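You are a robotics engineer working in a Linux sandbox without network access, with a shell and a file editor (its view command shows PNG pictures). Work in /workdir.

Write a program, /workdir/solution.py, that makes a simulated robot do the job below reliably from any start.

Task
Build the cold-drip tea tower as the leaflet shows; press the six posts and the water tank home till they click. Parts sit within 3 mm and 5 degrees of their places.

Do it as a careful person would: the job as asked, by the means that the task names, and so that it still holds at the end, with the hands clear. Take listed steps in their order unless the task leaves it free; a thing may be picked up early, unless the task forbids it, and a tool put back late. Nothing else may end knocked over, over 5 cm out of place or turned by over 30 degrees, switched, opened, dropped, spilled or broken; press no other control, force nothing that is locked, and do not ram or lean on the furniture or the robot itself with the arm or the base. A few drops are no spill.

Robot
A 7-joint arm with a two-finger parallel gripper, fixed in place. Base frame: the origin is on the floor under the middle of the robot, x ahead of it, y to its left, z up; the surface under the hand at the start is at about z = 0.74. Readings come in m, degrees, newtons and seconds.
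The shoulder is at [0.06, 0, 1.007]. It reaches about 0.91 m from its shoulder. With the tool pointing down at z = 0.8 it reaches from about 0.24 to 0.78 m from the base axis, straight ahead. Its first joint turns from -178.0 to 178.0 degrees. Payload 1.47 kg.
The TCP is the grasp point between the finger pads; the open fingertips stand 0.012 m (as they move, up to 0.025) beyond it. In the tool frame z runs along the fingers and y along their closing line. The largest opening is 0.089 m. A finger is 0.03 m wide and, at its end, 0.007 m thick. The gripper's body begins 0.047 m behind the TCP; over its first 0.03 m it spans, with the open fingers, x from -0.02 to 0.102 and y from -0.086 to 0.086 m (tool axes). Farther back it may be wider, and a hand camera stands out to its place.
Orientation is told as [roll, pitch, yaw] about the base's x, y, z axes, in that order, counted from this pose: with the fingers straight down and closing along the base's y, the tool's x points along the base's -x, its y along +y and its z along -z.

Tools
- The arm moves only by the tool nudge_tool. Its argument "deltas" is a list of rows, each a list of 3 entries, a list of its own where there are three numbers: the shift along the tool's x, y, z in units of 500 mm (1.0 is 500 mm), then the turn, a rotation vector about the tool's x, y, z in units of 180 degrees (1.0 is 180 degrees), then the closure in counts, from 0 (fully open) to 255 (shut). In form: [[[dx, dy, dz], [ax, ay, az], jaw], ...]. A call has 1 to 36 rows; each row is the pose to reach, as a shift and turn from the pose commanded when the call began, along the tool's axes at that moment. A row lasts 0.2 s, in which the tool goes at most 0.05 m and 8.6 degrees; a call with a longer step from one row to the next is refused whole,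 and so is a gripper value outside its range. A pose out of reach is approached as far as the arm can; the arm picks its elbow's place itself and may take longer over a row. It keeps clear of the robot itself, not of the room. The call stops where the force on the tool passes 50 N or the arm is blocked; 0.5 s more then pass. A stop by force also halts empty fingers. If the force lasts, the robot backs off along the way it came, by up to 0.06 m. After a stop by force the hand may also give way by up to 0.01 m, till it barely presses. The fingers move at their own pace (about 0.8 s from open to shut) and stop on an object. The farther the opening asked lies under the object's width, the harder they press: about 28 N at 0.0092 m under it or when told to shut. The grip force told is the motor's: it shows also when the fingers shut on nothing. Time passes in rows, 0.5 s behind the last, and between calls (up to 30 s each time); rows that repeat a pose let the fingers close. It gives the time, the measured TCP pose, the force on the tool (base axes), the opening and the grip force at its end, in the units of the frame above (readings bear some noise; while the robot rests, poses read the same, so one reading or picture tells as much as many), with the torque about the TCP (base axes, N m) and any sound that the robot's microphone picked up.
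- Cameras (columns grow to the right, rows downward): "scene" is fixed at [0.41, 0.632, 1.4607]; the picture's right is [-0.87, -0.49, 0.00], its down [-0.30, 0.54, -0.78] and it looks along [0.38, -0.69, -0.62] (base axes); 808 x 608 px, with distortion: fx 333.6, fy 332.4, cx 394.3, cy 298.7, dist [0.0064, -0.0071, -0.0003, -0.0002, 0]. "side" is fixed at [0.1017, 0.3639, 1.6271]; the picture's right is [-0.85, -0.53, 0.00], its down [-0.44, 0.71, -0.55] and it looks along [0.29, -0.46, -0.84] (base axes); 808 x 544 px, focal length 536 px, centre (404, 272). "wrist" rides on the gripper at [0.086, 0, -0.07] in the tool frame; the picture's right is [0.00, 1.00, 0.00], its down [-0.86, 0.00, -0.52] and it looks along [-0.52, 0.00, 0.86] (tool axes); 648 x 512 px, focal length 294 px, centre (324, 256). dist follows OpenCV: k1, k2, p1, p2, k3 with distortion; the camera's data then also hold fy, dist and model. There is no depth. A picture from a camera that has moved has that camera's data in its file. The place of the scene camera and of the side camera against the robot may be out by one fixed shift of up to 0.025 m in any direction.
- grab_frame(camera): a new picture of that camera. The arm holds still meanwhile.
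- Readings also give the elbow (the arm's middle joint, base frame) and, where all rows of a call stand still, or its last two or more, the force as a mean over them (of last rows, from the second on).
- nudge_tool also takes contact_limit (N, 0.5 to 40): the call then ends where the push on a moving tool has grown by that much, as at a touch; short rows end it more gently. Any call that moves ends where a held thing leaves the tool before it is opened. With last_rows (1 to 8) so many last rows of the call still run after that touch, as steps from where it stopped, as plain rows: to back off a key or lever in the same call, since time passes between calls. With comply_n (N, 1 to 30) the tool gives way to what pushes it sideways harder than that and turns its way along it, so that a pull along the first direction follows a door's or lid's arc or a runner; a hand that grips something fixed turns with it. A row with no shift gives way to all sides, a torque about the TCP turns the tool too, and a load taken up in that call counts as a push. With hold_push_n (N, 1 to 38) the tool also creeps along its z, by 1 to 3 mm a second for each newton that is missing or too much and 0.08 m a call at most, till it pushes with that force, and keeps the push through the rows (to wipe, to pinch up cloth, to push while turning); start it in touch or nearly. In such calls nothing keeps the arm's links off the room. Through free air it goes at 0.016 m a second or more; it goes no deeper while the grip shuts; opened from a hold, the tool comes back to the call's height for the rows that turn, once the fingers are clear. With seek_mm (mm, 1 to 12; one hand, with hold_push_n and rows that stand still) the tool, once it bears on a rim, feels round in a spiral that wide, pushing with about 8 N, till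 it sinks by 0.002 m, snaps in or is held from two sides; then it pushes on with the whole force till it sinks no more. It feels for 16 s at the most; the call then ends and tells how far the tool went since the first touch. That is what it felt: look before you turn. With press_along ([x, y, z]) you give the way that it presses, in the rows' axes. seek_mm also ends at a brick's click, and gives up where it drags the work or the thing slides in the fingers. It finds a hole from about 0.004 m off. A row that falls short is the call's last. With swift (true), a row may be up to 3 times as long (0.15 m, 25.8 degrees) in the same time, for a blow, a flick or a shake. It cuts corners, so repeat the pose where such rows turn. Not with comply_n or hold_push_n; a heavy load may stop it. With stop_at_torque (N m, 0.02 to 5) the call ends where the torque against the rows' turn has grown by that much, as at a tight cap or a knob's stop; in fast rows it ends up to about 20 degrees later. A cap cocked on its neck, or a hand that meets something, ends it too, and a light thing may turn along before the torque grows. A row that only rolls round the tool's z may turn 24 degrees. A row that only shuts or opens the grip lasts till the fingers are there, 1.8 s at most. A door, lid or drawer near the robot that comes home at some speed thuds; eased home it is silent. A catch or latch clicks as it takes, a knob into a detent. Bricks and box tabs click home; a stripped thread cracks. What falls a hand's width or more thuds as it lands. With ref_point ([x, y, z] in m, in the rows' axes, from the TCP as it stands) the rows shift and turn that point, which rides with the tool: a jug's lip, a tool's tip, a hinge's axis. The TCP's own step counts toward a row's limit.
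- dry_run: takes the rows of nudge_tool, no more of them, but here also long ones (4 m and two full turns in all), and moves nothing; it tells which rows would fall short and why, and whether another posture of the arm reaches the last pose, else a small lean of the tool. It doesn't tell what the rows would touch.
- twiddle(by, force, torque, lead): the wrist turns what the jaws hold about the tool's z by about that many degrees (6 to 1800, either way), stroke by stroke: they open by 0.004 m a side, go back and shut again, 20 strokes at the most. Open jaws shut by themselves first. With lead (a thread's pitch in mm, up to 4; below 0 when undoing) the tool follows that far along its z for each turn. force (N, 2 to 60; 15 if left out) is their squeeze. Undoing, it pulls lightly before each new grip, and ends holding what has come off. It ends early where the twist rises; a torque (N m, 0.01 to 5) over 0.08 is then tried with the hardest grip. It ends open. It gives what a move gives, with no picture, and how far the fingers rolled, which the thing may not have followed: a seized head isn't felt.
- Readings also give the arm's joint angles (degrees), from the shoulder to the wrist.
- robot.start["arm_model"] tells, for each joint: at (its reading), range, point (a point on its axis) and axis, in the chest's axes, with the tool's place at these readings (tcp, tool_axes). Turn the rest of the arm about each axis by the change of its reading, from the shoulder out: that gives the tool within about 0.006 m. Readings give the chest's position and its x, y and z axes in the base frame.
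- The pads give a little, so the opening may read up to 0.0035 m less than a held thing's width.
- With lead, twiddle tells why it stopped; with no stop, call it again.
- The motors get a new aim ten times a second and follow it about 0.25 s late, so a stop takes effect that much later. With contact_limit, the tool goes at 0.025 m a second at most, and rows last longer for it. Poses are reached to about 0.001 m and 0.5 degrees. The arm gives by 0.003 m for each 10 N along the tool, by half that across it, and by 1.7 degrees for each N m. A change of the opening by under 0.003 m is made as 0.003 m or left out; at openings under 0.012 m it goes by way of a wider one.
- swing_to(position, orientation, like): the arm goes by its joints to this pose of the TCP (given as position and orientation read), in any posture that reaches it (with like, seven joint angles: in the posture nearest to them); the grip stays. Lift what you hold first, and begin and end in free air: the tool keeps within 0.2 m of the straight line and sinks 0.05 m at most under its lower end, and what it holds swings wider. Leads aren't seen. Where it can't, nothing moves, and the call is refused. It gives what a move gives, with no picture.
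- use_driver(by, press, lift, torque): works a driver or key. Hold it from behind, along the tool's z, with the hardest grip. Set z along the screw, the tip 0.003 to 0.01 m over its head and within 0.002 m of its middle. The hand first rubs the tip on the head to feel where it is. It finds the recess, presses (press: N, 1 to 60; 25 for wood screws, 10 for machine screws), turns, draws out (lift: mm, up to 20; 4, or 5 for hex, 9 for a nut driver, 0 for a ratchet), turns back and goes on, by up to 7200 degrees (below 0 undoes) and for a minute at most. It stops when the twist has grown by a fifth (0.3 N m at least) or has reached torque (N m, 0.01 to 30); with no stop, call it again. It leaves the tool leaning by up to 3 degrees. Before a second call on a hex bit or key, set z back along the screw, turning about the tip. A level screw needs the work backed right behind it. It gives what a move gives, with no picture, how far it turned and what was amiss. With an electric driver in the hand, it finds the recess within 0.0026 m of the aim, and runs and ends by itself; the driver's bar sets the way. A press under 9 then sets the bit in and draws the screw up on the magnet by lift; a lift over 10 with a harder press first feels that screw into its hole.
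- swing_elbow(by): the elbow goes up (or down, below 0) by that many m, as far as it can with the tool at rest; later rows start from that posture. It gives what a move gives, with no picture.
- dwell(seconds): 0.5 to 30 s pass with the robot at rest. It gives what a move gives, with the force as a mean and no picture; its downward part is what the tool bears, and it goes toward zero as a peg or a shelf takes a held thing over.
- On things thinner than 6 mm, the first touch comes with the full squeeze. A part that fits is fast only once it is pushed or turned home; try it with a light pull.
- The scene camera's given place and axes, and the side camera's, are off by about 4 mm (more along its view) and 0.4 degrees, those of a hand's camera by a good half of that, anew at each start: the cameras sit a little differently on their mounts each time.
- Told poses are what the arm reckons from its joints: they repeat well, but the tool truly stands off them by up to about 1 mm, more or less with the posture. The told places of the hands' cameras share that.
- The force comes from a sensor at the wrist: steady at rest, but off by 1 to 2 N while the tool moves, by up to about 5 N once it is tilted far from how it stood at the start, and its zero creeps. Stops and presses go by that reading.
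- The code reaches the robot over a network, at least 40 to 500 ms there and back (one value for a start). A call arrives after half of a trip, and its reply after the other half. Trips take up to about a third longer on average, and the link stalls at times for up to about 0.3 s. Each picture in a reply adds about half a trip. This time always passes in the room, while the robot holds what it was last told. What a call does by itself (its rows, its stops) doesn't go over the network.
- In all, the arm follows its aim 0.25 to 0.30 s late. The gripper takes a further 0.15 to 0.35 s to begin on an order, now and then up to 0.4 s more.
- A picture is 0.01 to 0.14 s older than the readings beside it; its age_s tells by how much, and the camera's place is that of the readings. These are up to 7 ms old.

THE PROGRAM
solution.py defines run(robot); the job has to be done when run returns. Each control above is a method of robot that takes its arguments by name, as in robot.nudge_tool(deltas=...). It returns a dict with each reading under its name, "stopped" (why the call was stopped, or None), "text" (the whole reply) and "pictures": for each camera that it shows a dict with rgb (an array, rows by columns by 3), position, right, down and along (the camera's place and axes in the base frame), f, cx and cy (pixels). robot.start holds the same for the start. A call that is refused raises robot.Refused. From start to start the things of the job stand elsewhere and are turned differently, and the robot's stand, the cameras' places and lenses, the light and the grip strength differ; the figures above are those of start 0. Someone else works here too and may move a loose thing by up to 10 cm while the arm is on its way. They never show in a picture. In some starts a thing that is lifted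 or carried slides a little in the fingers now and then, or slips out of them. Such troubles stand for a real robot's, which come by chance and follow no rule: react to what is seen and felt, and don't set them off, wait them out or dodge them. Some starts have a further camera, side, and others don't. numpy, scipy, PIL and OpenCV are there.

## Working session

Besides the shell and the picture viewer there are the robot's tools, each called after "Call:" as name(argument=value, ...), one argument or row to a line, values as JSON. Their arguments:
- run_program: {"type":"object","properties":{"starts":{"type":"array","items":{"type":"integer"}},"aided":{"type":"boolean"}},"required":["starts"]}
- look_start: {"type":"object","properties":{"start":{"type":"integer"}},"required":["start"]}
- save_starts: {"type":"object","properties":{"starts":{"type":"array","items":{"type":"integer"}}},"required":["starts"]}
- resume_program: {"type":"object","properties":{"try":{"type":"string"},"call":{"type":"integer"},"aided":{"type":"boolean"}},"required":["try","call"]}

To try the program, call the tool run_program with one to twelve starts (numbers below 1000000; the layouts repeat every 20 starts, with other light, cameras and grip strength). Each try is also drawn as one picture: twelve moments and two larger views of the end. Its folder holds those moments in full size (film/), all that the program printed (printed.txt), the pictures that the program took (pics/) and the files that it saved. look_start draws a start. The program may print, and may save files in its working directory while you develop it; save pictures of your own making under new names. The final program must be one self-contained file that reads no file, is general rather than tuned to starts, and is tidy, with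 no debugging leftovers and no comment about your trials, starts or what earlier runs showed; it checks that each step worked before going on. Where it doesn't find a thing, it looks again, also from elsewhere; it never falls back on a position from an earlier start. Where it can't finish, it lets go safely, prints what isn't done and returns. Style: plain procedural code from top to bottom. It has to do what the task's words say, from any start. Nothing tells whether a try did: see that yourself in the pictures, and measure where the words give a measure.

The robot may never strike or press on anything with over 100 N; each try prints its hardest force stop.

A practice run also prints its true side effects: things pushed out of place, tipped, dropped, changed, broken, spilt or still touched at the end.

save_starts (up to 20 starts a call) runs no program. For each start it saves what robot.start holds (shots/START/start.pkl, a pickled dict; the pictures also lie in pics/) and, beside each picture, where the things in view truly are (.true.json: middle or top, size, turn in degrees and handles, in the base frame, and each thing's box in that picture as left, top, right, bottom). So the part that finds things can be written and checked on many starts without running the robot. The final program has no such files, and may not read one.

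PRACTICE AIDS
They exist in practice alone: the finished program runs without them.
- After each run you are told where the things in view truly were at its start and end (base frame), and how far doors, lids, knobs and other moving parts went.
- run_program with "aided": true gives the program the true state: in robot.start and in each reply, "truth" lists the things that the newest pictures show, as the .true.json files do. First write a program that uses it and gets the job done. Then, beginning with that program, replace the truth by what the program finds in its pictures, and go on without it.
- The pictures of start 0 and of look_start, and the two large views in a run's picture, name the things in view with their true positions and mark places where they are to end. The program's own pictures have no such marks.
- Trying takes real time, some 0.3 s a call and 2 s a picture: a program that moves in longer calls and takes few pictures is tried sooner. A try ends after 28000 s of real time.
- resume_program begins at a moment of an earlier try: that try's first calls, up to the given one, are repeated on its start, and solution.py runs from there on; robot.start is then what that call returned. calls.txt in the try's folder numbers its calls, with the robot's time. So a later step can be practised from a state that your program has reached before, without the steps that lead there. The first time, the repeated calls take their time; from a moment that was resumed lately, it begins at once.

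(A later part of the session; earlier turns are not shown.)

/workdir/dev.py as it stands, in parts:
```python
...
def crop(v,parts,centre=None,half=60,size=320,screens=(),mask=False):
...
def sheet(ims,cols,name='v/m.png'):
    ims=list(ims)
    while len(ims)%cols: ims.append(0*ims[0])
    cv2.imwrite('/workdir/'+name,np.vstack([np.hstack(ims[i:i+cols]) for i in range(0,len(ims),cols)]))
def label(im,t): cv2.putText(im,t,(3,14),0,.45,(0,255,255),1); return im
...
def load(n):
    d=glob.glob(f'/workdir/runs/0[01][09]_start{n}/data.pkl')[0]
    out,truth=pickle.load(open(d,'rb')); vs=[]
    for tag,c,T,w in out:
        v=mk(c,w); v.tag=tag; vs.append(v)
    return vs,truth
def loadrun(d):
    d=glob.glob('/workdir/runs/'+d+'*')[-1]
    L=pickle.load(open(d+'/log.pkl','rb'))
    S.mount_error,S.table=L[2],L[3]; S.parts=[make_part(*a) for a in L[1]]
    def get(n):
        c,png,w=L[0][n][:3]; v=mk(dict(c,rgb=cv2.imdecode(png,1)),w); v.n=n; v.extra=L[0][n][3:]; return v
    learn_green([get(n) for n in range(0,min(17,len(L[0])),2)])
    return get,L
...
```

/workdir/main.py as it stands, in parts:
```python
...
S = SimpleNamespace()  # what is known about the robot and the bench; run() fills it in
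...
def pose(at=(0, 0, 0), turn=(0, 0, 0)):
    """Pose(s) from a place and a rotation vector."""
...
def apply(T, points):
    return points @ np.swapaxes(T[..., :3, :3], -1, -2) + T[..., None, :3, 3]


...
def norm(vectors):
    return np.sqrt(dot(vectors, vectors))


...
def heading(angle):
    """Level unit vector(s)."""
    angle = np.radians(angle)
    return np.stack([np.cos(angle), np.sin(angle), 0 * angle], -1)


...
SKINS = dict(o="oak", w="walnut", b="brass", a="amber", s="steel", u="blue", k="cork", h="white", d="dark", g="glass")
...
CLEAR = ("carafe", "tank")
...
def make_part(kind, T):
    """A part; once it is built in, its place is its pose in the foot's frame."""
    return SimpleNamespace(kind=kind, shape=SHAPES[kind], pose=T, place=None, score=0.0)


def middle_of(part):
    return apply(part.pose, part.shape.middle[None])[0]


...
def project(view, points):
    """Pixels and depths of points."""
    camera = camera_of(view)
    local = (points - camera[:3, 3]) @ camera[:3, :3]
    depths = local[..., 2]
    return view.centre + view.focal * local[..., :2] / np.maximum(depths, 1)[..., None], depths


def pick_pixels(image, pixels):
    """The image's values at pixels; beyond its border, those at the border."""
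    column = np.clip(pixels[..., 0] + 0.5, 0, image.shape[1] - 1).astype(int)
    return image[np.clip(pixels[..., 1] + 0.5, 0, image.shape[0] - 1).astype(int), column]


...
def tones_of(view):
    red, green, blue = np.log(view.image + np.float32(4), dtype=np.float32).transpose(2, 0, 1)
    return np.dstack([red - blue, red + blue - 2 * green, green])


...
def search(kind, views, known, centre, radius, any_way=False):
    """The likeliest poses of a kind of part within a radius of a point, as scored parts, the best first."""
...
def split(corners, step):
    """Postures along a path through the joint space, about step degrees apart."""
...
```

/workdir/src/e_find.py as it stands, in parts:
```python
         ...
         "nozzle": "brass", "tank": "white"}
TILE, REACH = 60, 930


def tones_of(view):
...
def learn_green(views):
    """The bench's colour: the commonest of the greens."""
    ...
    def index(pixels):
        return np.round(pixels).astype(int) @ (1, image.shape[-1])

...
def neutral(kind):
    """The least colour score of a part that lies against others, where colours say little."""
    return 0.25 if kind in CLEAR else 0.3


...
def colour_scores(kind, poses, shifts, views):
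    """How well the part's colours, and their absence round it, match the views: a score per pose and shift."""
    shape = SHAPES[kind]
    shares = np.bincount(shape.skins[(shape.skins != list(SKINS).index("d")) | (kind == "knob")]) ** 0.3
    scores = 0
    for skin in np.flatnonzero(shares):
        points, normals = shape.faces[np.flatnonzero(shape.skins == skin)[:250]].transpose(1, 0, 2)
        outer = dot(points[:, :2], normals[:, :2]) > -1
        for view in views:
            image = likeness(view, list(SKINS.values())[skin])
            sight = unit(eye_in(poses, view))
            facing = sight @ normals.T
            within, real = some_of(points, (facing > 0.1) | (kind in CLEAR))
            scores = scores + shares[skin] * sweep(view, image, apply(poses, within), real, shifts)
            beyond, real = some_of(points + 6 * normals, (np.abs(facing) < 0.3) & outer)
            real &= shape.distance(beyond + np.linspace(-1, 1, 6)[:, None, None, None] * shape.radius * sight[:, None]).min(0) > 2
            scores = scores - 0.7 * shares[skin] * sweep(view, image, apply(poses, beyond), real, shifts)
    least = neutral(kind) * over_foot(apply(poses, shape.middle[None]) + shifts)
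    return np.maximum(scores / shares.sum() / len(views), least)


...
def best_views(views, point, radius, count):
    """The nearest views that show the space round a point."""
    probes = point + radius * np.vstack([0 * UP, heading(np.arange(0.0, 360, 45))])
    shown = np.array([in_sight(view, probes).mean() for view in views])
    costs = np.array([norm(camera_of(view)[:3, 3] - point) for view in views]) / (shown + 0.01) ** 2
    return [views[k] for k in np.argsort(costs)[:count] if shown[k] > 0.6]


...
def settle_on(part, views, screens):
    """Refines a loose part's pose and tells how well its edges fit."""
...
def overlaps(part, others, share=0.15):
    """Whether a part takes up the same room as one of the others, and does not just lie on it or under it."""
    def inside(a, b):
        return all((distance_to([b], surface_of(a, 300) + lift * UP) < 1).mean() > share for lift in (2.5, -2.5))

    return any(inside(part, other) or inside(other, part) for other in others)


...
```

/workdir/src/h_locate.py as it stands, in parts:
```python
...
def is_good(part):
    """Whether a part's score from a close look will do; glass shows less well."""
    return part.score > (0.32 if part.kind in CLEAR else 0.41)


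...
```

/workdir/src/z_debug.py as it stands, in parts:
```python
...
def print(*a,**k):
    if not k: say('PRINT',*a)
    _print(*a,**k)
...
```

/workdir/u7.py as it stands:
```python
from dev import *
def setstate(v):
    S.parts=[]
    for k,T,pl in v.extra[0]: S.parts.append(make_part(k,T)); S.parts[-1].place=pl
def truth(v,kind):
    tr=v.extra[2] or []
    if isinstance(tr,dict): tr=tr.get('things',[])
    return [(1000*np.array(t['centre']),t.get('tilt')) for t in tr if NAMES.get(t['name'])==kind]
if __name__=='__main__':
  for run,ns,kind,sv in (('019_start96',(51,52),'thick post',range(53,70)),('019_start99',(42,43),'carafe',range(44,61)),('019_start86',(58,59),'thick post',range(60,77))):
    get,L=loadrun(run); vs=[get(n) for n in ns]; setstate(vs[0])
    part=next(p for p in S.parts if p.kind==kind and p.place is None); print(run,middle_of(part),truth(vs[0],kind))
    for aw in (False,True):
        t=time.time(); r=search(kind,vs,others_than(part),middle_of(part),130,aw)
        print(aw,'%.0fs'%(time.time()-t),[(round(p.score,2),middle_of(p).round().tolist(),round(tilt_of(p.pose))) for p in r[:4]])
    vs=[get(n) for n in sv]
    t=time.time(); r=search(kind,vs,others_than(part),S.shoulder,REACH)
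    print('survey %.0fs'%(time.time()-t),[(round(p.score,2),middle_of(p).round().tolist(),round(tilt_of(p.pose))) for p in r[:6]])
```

View /workdir/v/m.png

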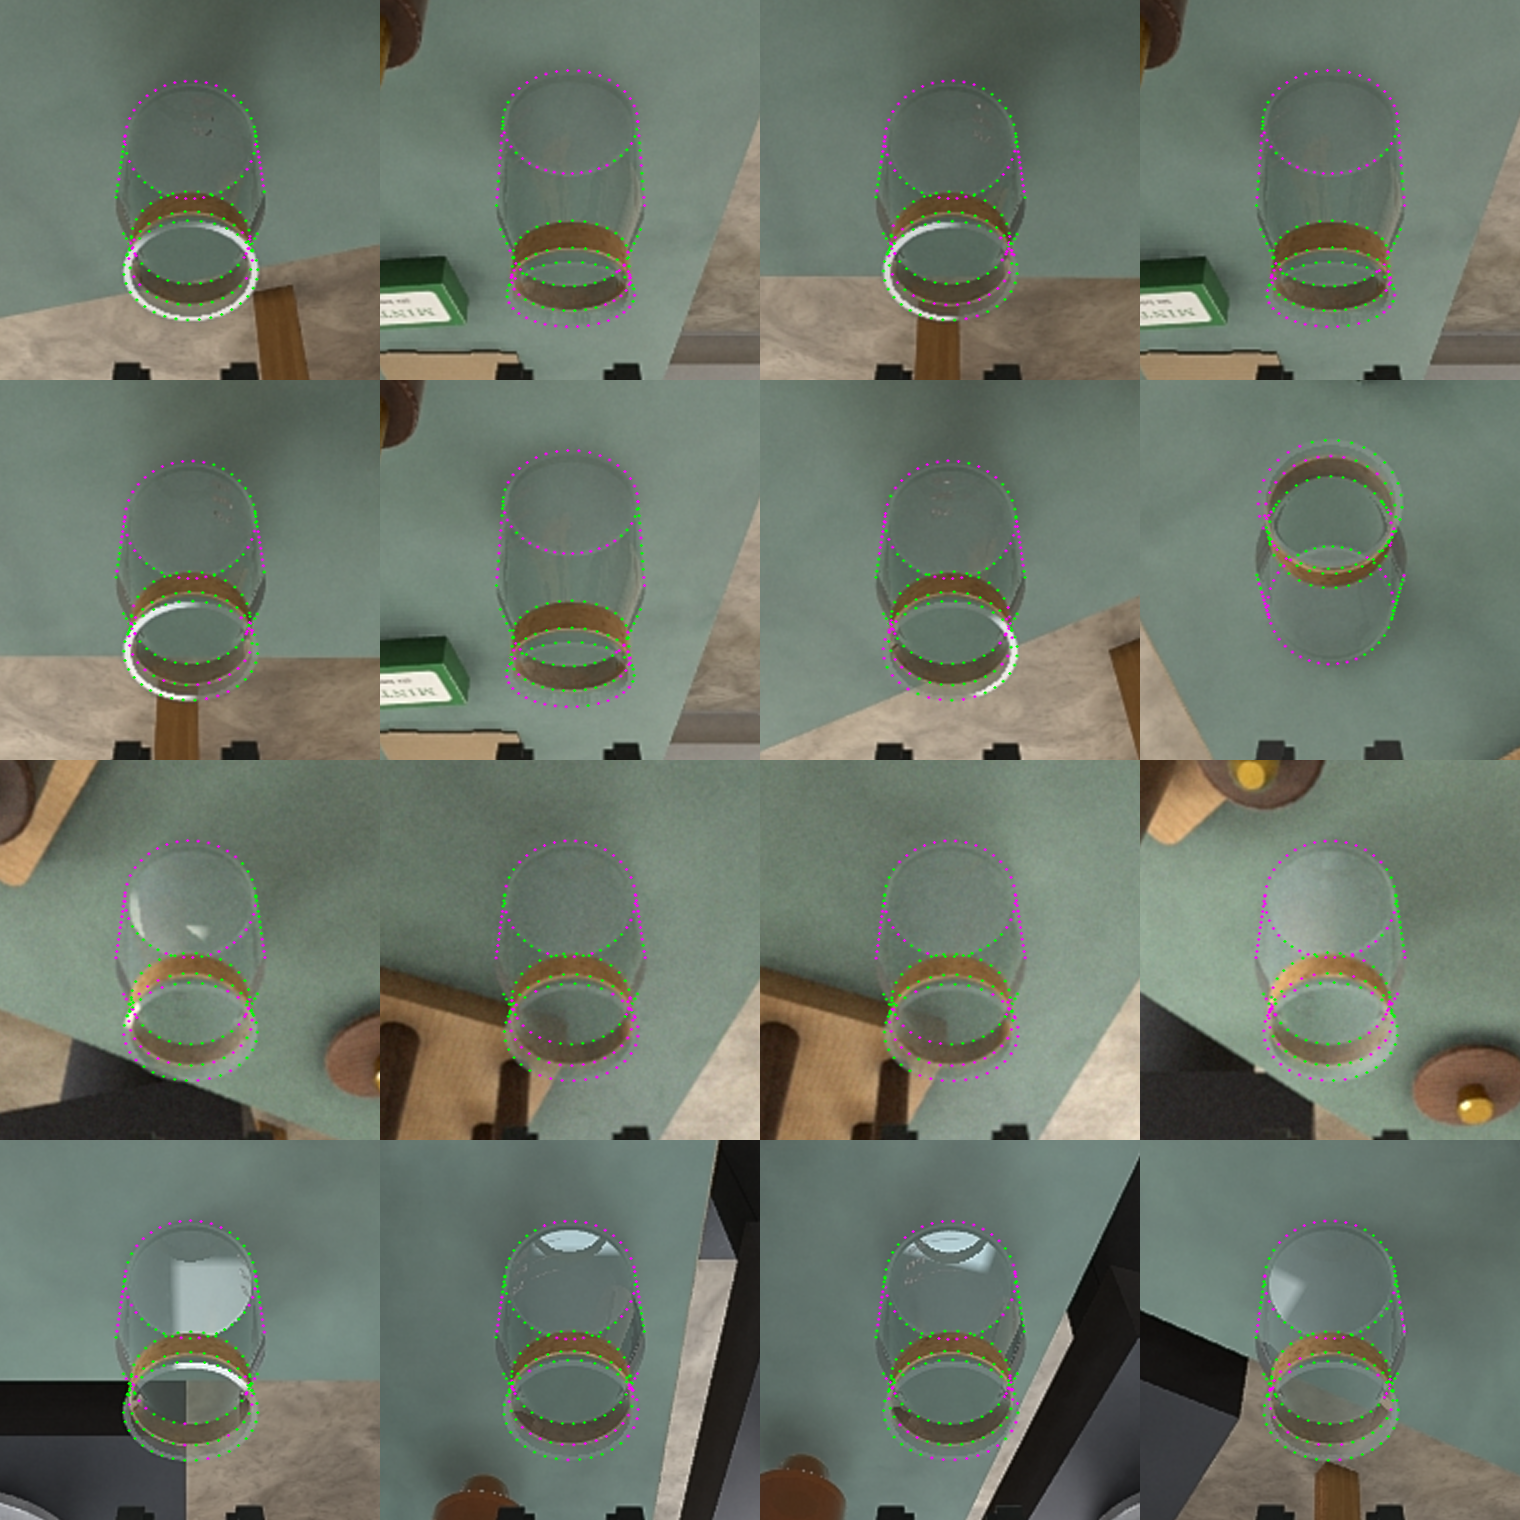

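```bash
cd /workdir; export OMP_NUM_THREADS=1 OPENBLAS_NUM_THREADS=1; cat > u12.py <<'E'
from u7 import *
import re
np.set_printoptions(precision=3)
for d in sorted(glob.glob('runs/01[589]_start*')):
    run=d[5:]; get,L=loadrun(run); ls=[l for l in open(d+'/log.txt') if re.search(r'^ *\d+ inspect (carafe|tank)',l)]
    for kind in CLEAR:
      for l in [l for l in ls if kind in l][:1]:
        ns=eval(re.search(r'\] (\[\d+, \d+\])',l)[1]); c=np.array(re.search(r'tilt \d+ \[(.*?)\]',l)[1].split(),float)
        vs=[get(n) for n in ns]; n=ns[1]+1
        while not any(k==kind for k,_,_ in L[0][n][3]): n+=1
        setstate(get(n)); p=next(p for p in S.parts if p.kind==kind)
        if norm(middle_of(p)-c)>8: continue
        s=''
        for v in vs:
            t=tones_of(v)-S.green; sh=p.shape
            g=np.median(pick_pixels(t,project(v,apply(p.pose,sh.faces[sh.skins==9,0]))[0]),0)
            ring=middle_of(p)+65*heading(np.arange(0,360,3.)); r=pick_pixels(t,project(v,ring)[0]); r=np.median(r[norm(r[:,:2])<.12],0)
            b=np.median(t[(norm(t[...,:2])<.1)&(v.open>0)],0)
            s+=' | glass-ring %s ring %s view %s'%((g-r)[:2],r[:2],b[:2])
        print(run,kind,l.split()[3],s,flush=True)
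E
python u12.py
```

```text
015_start63 carafe 0.39->0.45  | glass-ring [-0.012  0.019] ring [-0.009  0.017] view [-0.006  0.011] | glass-ring [-0.016  0.085] ring [-0.006 -0.002] view [-0.007 -0.001]
015_start63 tank 0.50->0.48  | glass-ring [-0.02   0.097] ring [0.005 0.001] view [0.016 0.007] | glass-ring [0.017 0.067] ring [0.004 0.019] view [0.002 0.01 ]
015_start65 carafe 0.41->0.49  | glass-ring [-0.     0.014] ring [-0.016  0.015] view [-0.01  0.01] | glass-ring [0.012 0.104] ring [-0.009 -0.011] view [-0.01  -0.009]
015_start65 tank 0.56->0.55  | glass-ring [-0.002  0.07 ] ring [ 0.001 -0.   ] view [0.008 0.002] | glass-ring [0.002 0.083] ring [0.001 0.006] view [0.002 0.002]
015_start70 carafe 0.34->0.39  | glass-ring [-0.001  0.011] ring [-0.006  0.017] view [-0.007  0.007] | glass-ring [0.003 0.072] ring [ 0.    -0.001] view [-0.  0.]
015_start70 tank 0.47->0.42  | glass-ring [0.067 0.11 ] ring [ 0.011 -0.004] view [0.009 0.003] | glass-ring [0.07  0.095] ring [0.008 0.014] view [0.003 0.005]
015_start72 carafe 0.46->0.46  | glass-ring [-0.009  0.022] ring [0.008 0.018] view [0.003 0.013] | glass-ring [-0.01  0.06] ring [0.015 0.006] view [0.009 0.006]
015_start72 tank 0.56->0.49  | glass-ring [-0.007  0.098] ring [0.008 0.008] view [0.009 0.006] | glass-ring [-0.007  0.059] ring [0.001 0.015] view [0.003 0.004]
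015_start74 carafe 0.43->0.47  | glass-ring [0.004 0.041] ring [0.004 0.01 ] view [0.015 0.013] | glass-ring [-0.005  0.032] ring [0.007 0.015] view [0.006 0.007]
015_start74 tank 0.48->0.44  | glass-ring [-0.035  0.169] ring [-0.004  0.   ] view [0.004 0.006] | glass-ring [-0.031  0.123] ring [-0.004  0.004] view [-0.001  0.   ]
015_start77 carafe 0.42->0.52  | glass-ring [-0.01   0.011] ring [-0.007  0.021] view [-0.004  0.009] | glass-ring [-0.006  0.105] ring [-0.003 -0.01 ] view [-0.005 -0.003]
015_start77 tank 0.56->0.56  | glass-ring [-0.007  0.116] ring [ 0.01  -0.005] view [ 0.01  -0.002] | glass-ring [-0.005  0.033] ring [0.011 0.008] view [0.009 0.007]
018_start80 carafe 0.40->0.52  | glass-ring [-0.005  0.028] ring [0.003 0.016] view [0.009 0.009] | glass-ring [-0.018  0.105] ring [0.008 0.003] view [ 0.004 -0.003]
018_start80 tank 0.53->0.51  | glass-ring [-0.018  0.105] ring [ 0.012 -0.004] view [0.009 0.005] | glass-ring [-0.017  0.068] ring [ 0.007 -0.005] view [ 0.005 -0.004]
018_start82 carafe 0.41->0.47  | glass-ring [0.063 0.056] ring [-0.009  0.016] view [-0.004  0.016] | glass-ring [0.024 0.099] ring [-0.002  0.003] view [-0.011 -0.001]
018_start82 tank 0.52->0.51  | glass-ring [-0.001  0.112] ring [0.02  0.003] view [0.014 0.007] | glass-ring [0.032 0.111] ring [0.018 0.017] view [0.003 0.011]
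018_start90 carafe 0.33->0.35  | glass-ring [-0.015  0.038] ring [-0.003  0.017] view [0.001 0.008] | glass-ring [-0.003  0.01 ] ring [-0.013  0.03 ] view [-0.011  0.007]
018_start90 tank 0.46->0.43  | glass-ring [0.041 0.131] ring [ 0.009 -0.001] view [0.007 0.002] | glass-ring [0.063 0.113] ring [-0.001  0.01 ] view [0.001 0.006]
018_start91 carafe 0.49->0.50  | glass-ring [0.007 0.046] ring [0.009 0.013] view [0.008 0.014] | glass-ring [-0.003  0.034] ring [0.007 0.016] view [0.003 0.003]
018_start91 tank 0.59->0.63  | glass-ring [-0.002  0.105] ring [0.015 0.004] view [0.01  0.002] | glass-ring [0.006 0.109] ring [-0.001 -0.002] view [0.01  0.004]
018_start93 carafe 0.39->0.41  | glass-ring [-0.011  0.042] ring [-0.001  0.014] view [0.007 0.01 ] | glass-ring [-0.001  0.034] ring [-0.01   0.017] view [-0.009  0.01 ]
018_start93 tank 0.52->0.49  | glass-ring [-0.014  0.089] ring [ 0.007 -0.   ] view [0.01  0.008] | glass-ring [-0.007  0.077] ring [-0.002  0.017] view [-0.     0.009]
018_start95 carafe 0.32->0.32  | glass-ring [0.003 0.003] ring [-0.011  0.017] view [-0.007  0.009] | glass-ring [0.007 0.013] ring [-0.013  0.008] view [-0.012  0.002]
018_start95 tank 0.52->0.50  | glass-ring [0.016 0.098] ring [0.001 0.007] view [0.005 0.006] | glass-ring [0.001 0.065] ring [-0.     0.008] view [0.001 0.006]
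019_start84 carafe 0.45->0.49  | glass-ring [-0.014  0.03 ] ring [-0.005  0.02 ] view [-0.003  0.013] | glass-ring [-0.024  0.081] ring [0.004 0.009] view [0.005 0.009]
019_start84 tank 0.54->0.54  | glass-ring [-0.012  0.098] ring [0.011 0.002] view [0.012 0.006] | glass-ring [-0.009  0.072] ring [0.002 0.023] view [0.001 0.007]
019_start86 carafe 0.44->0.44  | glass-ring [0.008 0.024] ring [0.003 0.016] view [0.001 0.009] | glass-ring [0.019 0.063] ring [ 0.017 -0.   ] view [0.004 0.004]
019_start96 carafe 0.39->0.41  | glass-ring [0.004 0.027] ring [0.01  0.022] view [0.011 0.021] | glass-ring [0.016 0.063] ring [0.001 0.008] view [0.002 0.002]
019_start96 tank 0.50->0.44  | glass-ring [0.014 0.087] ring [-0.006  0.009] view [0.005 0.013] | glass-ring [0.011 0.138] ring [-0.008  0.009] view [-0.005  0.003]
019_start99 carafe 0.38->0.42  | glass-ring [-0.002  0.033] ring [-0.     0.012] view [0.007 0.011] | glass-ring [0.006 0.1  ] ring [ 0.003 -0.002] view [-0.004 -0.003]
019_start99 tank 0.49->0.46  | glass-ring [0.003 0.077] ring [-0.002  0.002] view [0.008 0.006] | glass-ring [-0.004  0.08 ] ring [-0.004  0.009] view [0.001 0.006]
```

```bash
cd /workdir; export OMP_NUM_THREADS=1 OPENBLAS_NUM_THREADS=1; python - <<'E'
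def sub(f,a,b):
    s=open(f).read(); assert s.count(a)==1,(f,a,s.count(a)); open(f,'w').write(s.replace(a,b))
f='src/e_find.py'
sub(f,'''    scores = 0
    for skin in np.flatnonzero(shares):''','''    shares[list(SKINS).index("g"):] *= GLASS_SHARE
    scores = 0
    for skin in np.flatnonzero(shares):''')
sub(f,"TILE, REACH = 60, 930\n","TILE, REACH = 60, 930\nGLASS_SHARE = 0.4  # glass often looks just like what is behind it\n")
E
cat > u13.py <<'E'
import dev
from u7 import *
import re
R={}
for d in sorted(glob.glob('runs/01[589]_start*')):
    run=d[5:]; get,L=loadrun(run); ls=[l for l in open(d+'/log.txt') if re.search(r'^ *\d+ inspect (carafe|tank)',l) and 'ERR' in l]
    seen=[]
    for l in ls:
        kind=l.split()[2]
        ns=eval(re.search(r'\] (\[.*?\]) ERR',l)[1]); c=np.array(re.search(r'tilt \d+ \[(.*?)\]',l)[1].split(),float)
        true=norm(np.array(re.search(r'ERR \[(.*?)\]',l)[1].split(),float))<7
        if len(ns)<2 or any(norm(c-x)<50 for x in seen): continue
        seen.append(c); vs=[get(n) for n in ns]; setstate(vs[0]); known=[p for p in S.parts if p.kind!=kind]
        for g in (1,.4,.15):
            dev.GLASS_SHARE=g
            r=search(kind,vs,known,c,50)+([] if true else search(kind,vs,known,c,50,True))
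            R.setdefault((kind,bool(true),g),[]).append(round(float(max([p.score for p in r],default=0)),2))
for k in sorted(R): print(k,sorted(R[k],reverse=not k[1])[:12])
E
python u13.py
```

```text
('carafe', False, 0.15) [0.37, 0.36, 0.36, 0.33, 0.32, 0.32, 0.3, 0.29, 0.29, 0.29, 0.28, 0.28]
('carafe', False, 0.4) [0.32, 0.31, 0.3, 0.28, 0.27, 0.27, 0.26, 0.26, 0.25, 0.24, 0.24, 0.24]
('carafe', False, 1) [0.25, 0.24, 0.23, 0.23, 0.23, 0.22, 0.22, 0.22, 0.21, 0.21, 0.21, 0.2]
('carafe', True, 0.15) [0.25, 0.35, 0.44, 0.47, 0.48, 0.48, 0.49, 0.49, 0.5, 0.51, 0.53, 0.53]
('carafe', True, 0.4) [0.35, 0.4, 0.4, 0.41, 0.44, 0.45, 0.45, 0.46, 0.47, 0.48, 0.49, 0.49]
('carafe', True, 1) [0.32, 0.35, 0.36, 0.39, 0.4, 0.41, 0.42, 0.42, 0.42, 0.44, 0.45, 0.46]
('tank', False, 0.15) [0.39, 0.38, 0.38, 0.35, 0.34, 0.33, 0.3, 0.27]
('tank', False, 0.4) [0.33, 0.33, 0.33, 0.3, 0.3, 0.28, 0.26, 0.23]
('tank', False, 1) [0.27, 0.27, 0.26, 0.25, 0.24, 0.23, 0.22, 0.18]
('tank', True, 0.15) [0.34, 0.4, 0.41, 0.43, 0.45, 0.46, 0.48, 0.49, 0.5, 0.53, 0.53, 0.53]
('tank', True, 0.4) [0.31, 0.36, 0.36, 0.45, 0.46, 0.46, 0.48, 0.49, 0.51, 0.51, 0.52, 0.52]
('tank', True, 1) [0.27, 0.28, 0.29, 0.44, 0.45, 0.46, 0.46, 0.49, 0.49, 0.5, 0.5, 0.51]
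```

```bash
cd /workdir; export OMP_NUM_THREADS=1 OPENBLAS_NUM_THREADS=1; python - <<'E'
def sub(f,a,b):
    s=open(f).read(); assert s.count(a)==1,(f,a,s.count(a)); open(f,'w').write(s.replace(a,b))
f='src/e_find.py'
sub(f,'''    shares[list(SKINS).index("g"):] *= GLASS_SHARE
''','')
sub(f,"GLASS_SHARE = 0.4  # glass often looks just like what is behind it\n","")
sub(f,"return 0.25 if kind in CLEAR","return 0.22 if kind in CLEAR")
f='src/h_locate.py'
sub(f,'''    """Whether a part's score from a close look will do; glass shows less well."""
    return part.score > (0.32 if part.kind in CLEAR else 0.41)''','''    """Whether a part's score will do. Glass shows less well, and a little less will do once looking again has not helped."""
    return part.score > (0.3 if part.kind in CLEAR else 0.41) - 0.03 * (S.failures > 3)''')
E
grep -E "^ *[0-9]+ inspect amber" runs/01[5-9]*/log.txt | cut -c1-160 | awk '{split($6,a,"->"); if (a[2]<0.52) print}' | head -20
cat > u14.py <<'E'
from dev import *
GT=pickle.load(open('gt.pkl','rb')); ims=[]
for n in (30,33,34,35,37):
    vs,_=load(n); vs=[v for v in vs if v.tag!='foot']; S.mount_error=GT[n][1]; learn_green(vs)
    known=[make_part(*a) for a in GT[n][0] if a[0]!='amber glass']
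    f=search('amber glass',vs,known,S.shoulder,REACH); a=f[0]; b=next(p for p in f if not overlaps(p,[a]))
    for p in (a,b):
        bv=best_views(vs,middle_of(p),40,6); ims.append(label(crop(bv[0],[p],half=70,size=300),'%.2f e%.2f c%.2f'%(p.score,settle_on(p,bv,known),colour_scores(p.kind,p.pose[None],np.zeros((1,3)),bv)[0,0])))
sheet(ims,4)
E
python u14.py
```

```text
runs/015_start63/log.txt: 393 inspect amber glass 0.55->0.45 moved 9.9 tilt 104 [ 428. -647.  774.] [39, 40] ERR [-272.1 -254.8    0.7] tilt 104/0
runs/015_start65/log.txt: 312 inspect amber glass 0.54->0.49 moved 0.8 tilt 83 [ 675. -125.  767.] [31, 32] ERR [-0.4  1.4 -0.9] tilt 83/85
runs/015_start65/log.txt: 704 inspect amber glass 0.49->0.47 moved 0.8 tilt 84 [ 675. -125.  767.] [65, 66] ERR [-0.9  1.  -0.4] tilt 84/85
runs/015_start70/log.txt:1103 inspect amber glass 0.57->0.53 moved 1.2 tilt 89 [745. 344. 765.] [120, 121] ERR [ 0.6 -1.3 -0.2] tilt 89/90
runs/015_start70/log.txt:1177 inspect amber glass 0.53->0.50 moved 2.1 tilt 90 [453. 274. 764.] [124, 125] ERR [ 0.7 -1.8 -1.7] tilt 90/90
runs/015_start70/log.txt:1249 inspect amber glass 0.50->0.55 moved 1.7 tilt 90 [455. 274. 765.] [128, 129] ERR [ 1.6 -1.3 -0.8] tilt 90/90
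runs/015_start70/log.txt:1309 inspect amber glass 0.55->0.53 moved 2.7 tilt 89 [455. 271. 765.] [132, 133] ERR [ 1.2 -1.  -0.9] tilt 89/90
runs/015_start70/log.txt:1534 inspect amber glass 0.53->0.51 moved 0.5 tilt 92 [456. 271. 765.] [166, 167] ERR [ 0.7 -1.5 -1. ] tilt 92/90
runs/015_start70/log.txt:1547 inspect amber glass 0.51->0.52 moved 0.5 tilt 89 [456. 271. 764.] [168, 169] ERR [ 0.6 -1.5 -1.7] tilt 89/90
runs/015_start70/log.txt:1624 inspect amber glass 0.52->0.53 moved 3.0 tilt 90 [457. 274. 765.] [172, 173] ERR [ 1.5 -1.  -1.1] tilt 90/90
runs/015_start70/log.txt:1705 inspect amber glass 0.53->0.55 moved 0.8 tilt 90 [458. 274. 765.] [176, 177] ERR [ 0.9 -1.1 -1.2] tilt 90/90
runs/015_start70/log.txt:1933 inspect amber glass 0.54->0.56 moved 1.1 tilt 91 [458. 272. 765.] [208, 209] ERR [ 1.  -1.2 -1.2] tilt 91/90
runs/015_start70/log.txt:1943 inspect amber glass 0.56->0.53 moved 0.3 tilt 91 [458. 272. 765.] [210, 211] ERR [ 1.1 -1.  -1.1] tilt 91/90
runs/015_start70/log.txt:2016 inspect amber glass 0.53->0.54 moved 0.5 tilt 90 [459. 272. 765.] [214, 215] ERR [ 0.6 -1.2 -1. ] tilt 90/90
runs/015_start70/log.txt:2085 inspect amber glass 0.54->0.52 moved 13.5 tilt 90 [459. 285. 765.] [218, 219] ERR [ 1.1 -0.5 -1.1] tilt 90/90
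runs/015_start70/log.txt:2333 inspect amber glass 0.54->0.51 moved 1.6 tilt 89 [460. 283. 764.] [252, 253] ERR [ 0. -1. -2.] tilt 89/90
runs/018_start80/log.txt:1246 inspect amber glass 0.53->0.59 moved 0.9 tilt 0 [ 600. -298.  780.] [173, 174] ERR [ 1.  -0.3 -0.6] tilt 0/0
runs/018_start80/log.txt:1486 inspect amber glass 0.59->0.60 moved 0.4 tilt 0 [ 600. -298.  780.] [202, 203] ERR [ 0.7 -0.2 -0.6] tilt 0/0
runs/018_start90/log.txt: 348 inspect amber glass 0.52->0.47 moved 1.6 tilt 89 [745. 345. 765.] [37, 38] ERR [ 0.7 -0.3  0.3] tilt 89/90
runs/018_start90/log.txt: 735 inspect amber glass 0.47->0.45 moved 0.2 tilt 89 [745. 345. 765.] [71, 72] ERR [ 0.5 -0.3  0.3] tilt 89/90
```

View /workdir/v/m.png

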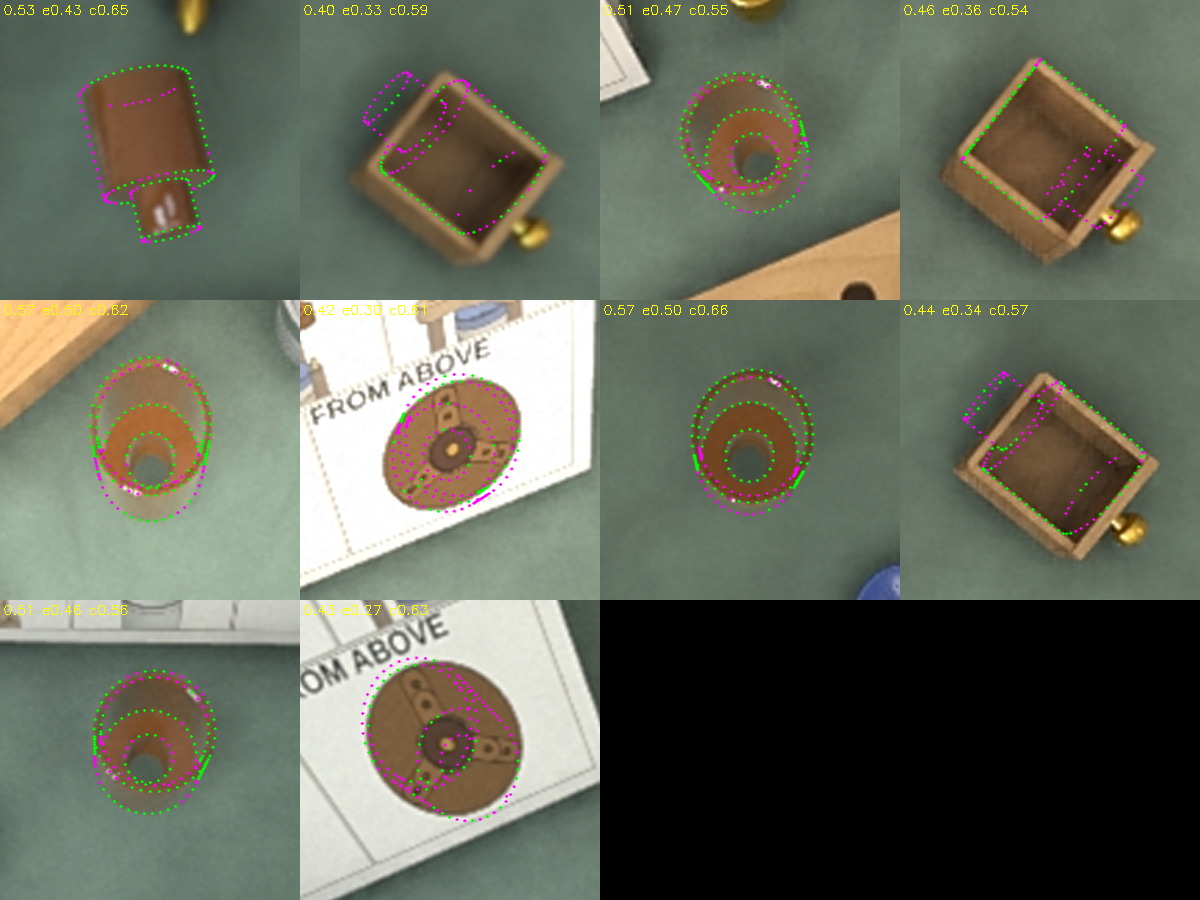

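```bash
cd /workdir; wc -l src/*.py; cat src/a_head.py src/b_arm.py
```

```text
   85 src/a_head.py
   73 src/b_arm.py
  191 src/c_shapes.py
  129 src/d_sight.py
  261 src/e_find.py
   85 src/f_room.py
  205 src/g_move.py
  147 src/h_locate.py
  122 src/i_plan.py
  306 src/j_work.py
   38 src/x_collect.py
   22 src/x_swing.py
   85 src/z_debug.py
   44 src/z_drop.py
   23 src/z_test.py
 1816 total
"""Builds the cold-drip tea tower.

Lengths are in mm, angles in degrees, and poses are 4x4 matrices in the base frame.
"""
import warnings
from contextlib import suppress
from types import SimpleNamespace

import cv2
import numpy as np
from scipy import ndimage
from scipy.spatial import cKDTree
from scipy.spatial.transform import Rotation

warnings.filterwarnings("ignore", "Gimbal lock")  # any of the equal sets of angles will do

S = SimpleNamespace()  # what is known about the robot and the bench; run() fills it in


class Trouble(Exception):
    """A step did not work as intended."""


# ---------------------------------------------------------------- poses

UP = np.array([0.0, 0.0, 1.0])
HAND_DOWN = np.diag([-1.0, 1.0, -1.0, 1.0])


def pose(at=(0, 0, 0), turn=(0, 0, 0)):
    """Pose(s) from a place and a rotation vector."""
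    at, turn = np.broadcast_arrays(np.array(at, float), np.array(turn, float))
    T = np.zeros(at.shape[:-1] + (4, 4))
    T[..., :3, :3] = Rotation.from_rotvec(np.radians(turn).reshape(-1, 3)).as_matrix().reshape(at.shape + (3,))
    T[..., :3, 3] = at
    T[..., 3, 3] = 1
    return T


def spin(angle):
    return pose(turn=np.multiply.outer(angle, UP))


def pitch(angle):
    return pose(turn=np.multiply.outer(angle, (0, 1, 0)))


def inv(T):
    return np.linalg.inv(T)


def apply(T, points):
    return points @ np.swapaxes(T[..., :3, :3], -1, -2) + T[..., None, :3, 3]


def turn_of(T):
    """Rotation vector(s) of pose(s)."""
    vectors = Rotation.from_matrix(T[..., :3, :3].reshape(-1, 3, 3)).as_rotvec()
    return np.degrees(vectors).reshape(T.shape[:-2] + (3,))


def dot(a, b):
    return np.einsum("...i,...i", a, b)


def norm(vectors):
    return np.sqrt(dot(vectors, vectors))


def unit(vectors):
    return vectors / (norm(vectors)[..., None] + 1e-9)


def angle_between(a, b):
    return np.degrees(np.arccos(np.clip(dot(unit(a), unit(b)), -1, 1)))


def heading(angle):
    """Level unit vector(s)."""
    angle = np.radians(angle)
    return np.stack([np.cos(angle), np.sin(angle), 0 * angle], -1)


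def bearing(vectors):
    return np.degrees(np.arctan2(vectors[..., 1], vectors[..., 0]))


# ---------------------------------------------------------------- the arm

WRIST_CAMERA = pose((86, 0, -70.3)) @ pitch(-31.13) @ spin(90)
FULL_OPENING = 89.0


def learn_arm(start):
    model = start["arm_model"]
    S.zero = np.array(model["at"])
    S.limits = np.array(model["range"]) + (4, -4)
    S.limits[3, 0] = 32  # keeps the elbow bent
    chest = 1000 * np.array(start["chest position"])
    S.pivots = 1000 * np.array(model["point"]) + chest
    S.axes = unit(np.array(model["axis"]))
    S.twists = np.zeros((7, 4, 4))
    S.twists[:, :3, :3] = np.cross(np.eye(3), S.axes[:, None])
    S.twists[:, :3, 3] = np.cross(S.pivots, S.axes)
    S.tool_at_zero = pose(1000 * np.array(model["tcp"]) + chest)
    S.tool_at_zero[:3, :3] = Rotation.from_matrix(np.array(model["tool_axes"]).T).as_matrix()
    S.shoulder = S.pivots[1]


def forward(q):
    """Tool pose, joint places and joint axes for joint angles of any leading shape."""
    angles = np.radians(q - S.zero)[..., None, None]
    turns = np.eye(4) + np.sin(angles) * S.twists + (1 - np.cos(angles)) * (S.twists @ S.twists)
    for j in range(1, 7):
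        turns[..., j, :, :] = turns[..., j - 1, :, :] @ turns[..., j, :, :]
    pivots = (turns[..., :3, :3] @ S.pivots[..., None])[..., 0] + turns[..., :3, 3]
    axes = (turns[..., :3, :3] @ S.axes[..., None])[..., 0]
    return turns[..., 6, :, :] @ S.tool_at_zero, pivots, axes


def solve_from(targets, q):
    """Joint angles near q for each target, and whether they reach it."""
    q = np.array(np.broadcast_to(q, (len(targets), 7)), float)
    ease = np.array([1, 1, 0.3, 1, 1, 1, 1])
    missing = np.arange(len(q))
    for _ in range(40):
        tool, pivots, axes = forward(q[missing])
        turn = np.radians(turn_of(targets[missing] @ inv(tool)))
        error = np.hstack([targets[missing, :3, 3] - tool[:, :3, 3], 300 * turn])
        J = np.concatenate([np.cross(axes, tool[:, None, :3, 3] - pivots), 300 * axes], 2) * ease[:, None]
        step = ease * (J @ np.linalg.solve(np.swapaxes(J, 1, 2) @ J + 100 * np.eye(6), error[..., None]))[..., 0]
        step /= np.maximum(1, np.abs(step).max(1, keepdims=True) / 0.4)
        q[missing] = np.clip(q[missing] + np.degrees(step), *S.limits.T)
        missing = missing[norm(error) > 0.5]
        if not len(missing):
            break
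    return q, ~np.isin(np.arange(len(q)), missing)


def strain(q):
    """How awkward a posture is: twisted, stretched out, folded up, or with a straight wrist."""
    twist = (q[..., 2] / 90) ** 2 + (q[..., 4] / 120) ** 2 + (q[..., 6] / 150) ** 6
    elbow = (np.maximum(0, np.abs(q[..., 3] - 100) - 50) / 20) ** 2
    return twist + elbow + (np.maximum(0, 20 - np.abs(q[..., 5])) / 10) ** 2


def solve(targets):
    """The easiest posture for each target, and its strain (infinite where there is none)."""
    count = len(targets)
    seeds = np.tile([0.0, 10, 0, 100, 0, 60, 0], (3, count, 1))
    seeds[2, :, 5] = -30
    seeds[..., 0] = bearing(targets[:, :3, 3] - 200 * targets[:, :3, 2] - S.shoulder)
    for k, seed in enumerate(seeds):
        roll = bearing((inv(forward(seed)[0]) @ targets)[:, :3, 0])
        seed[:, 6] = np.clip(roll - 360 * np.sign(roll) * (k == 1), -160, 160)
    q, reached = solve_from(np.tile(targets, (3, 1, 1)), seeds.reshape(-1, 7))
    cost = np.where(reached, strain(q), np.inf).reshape(3, count)
    return q.reshape(3, count, 7)[cost.argmin(0), np.arange(count)], cost.min(0)
```

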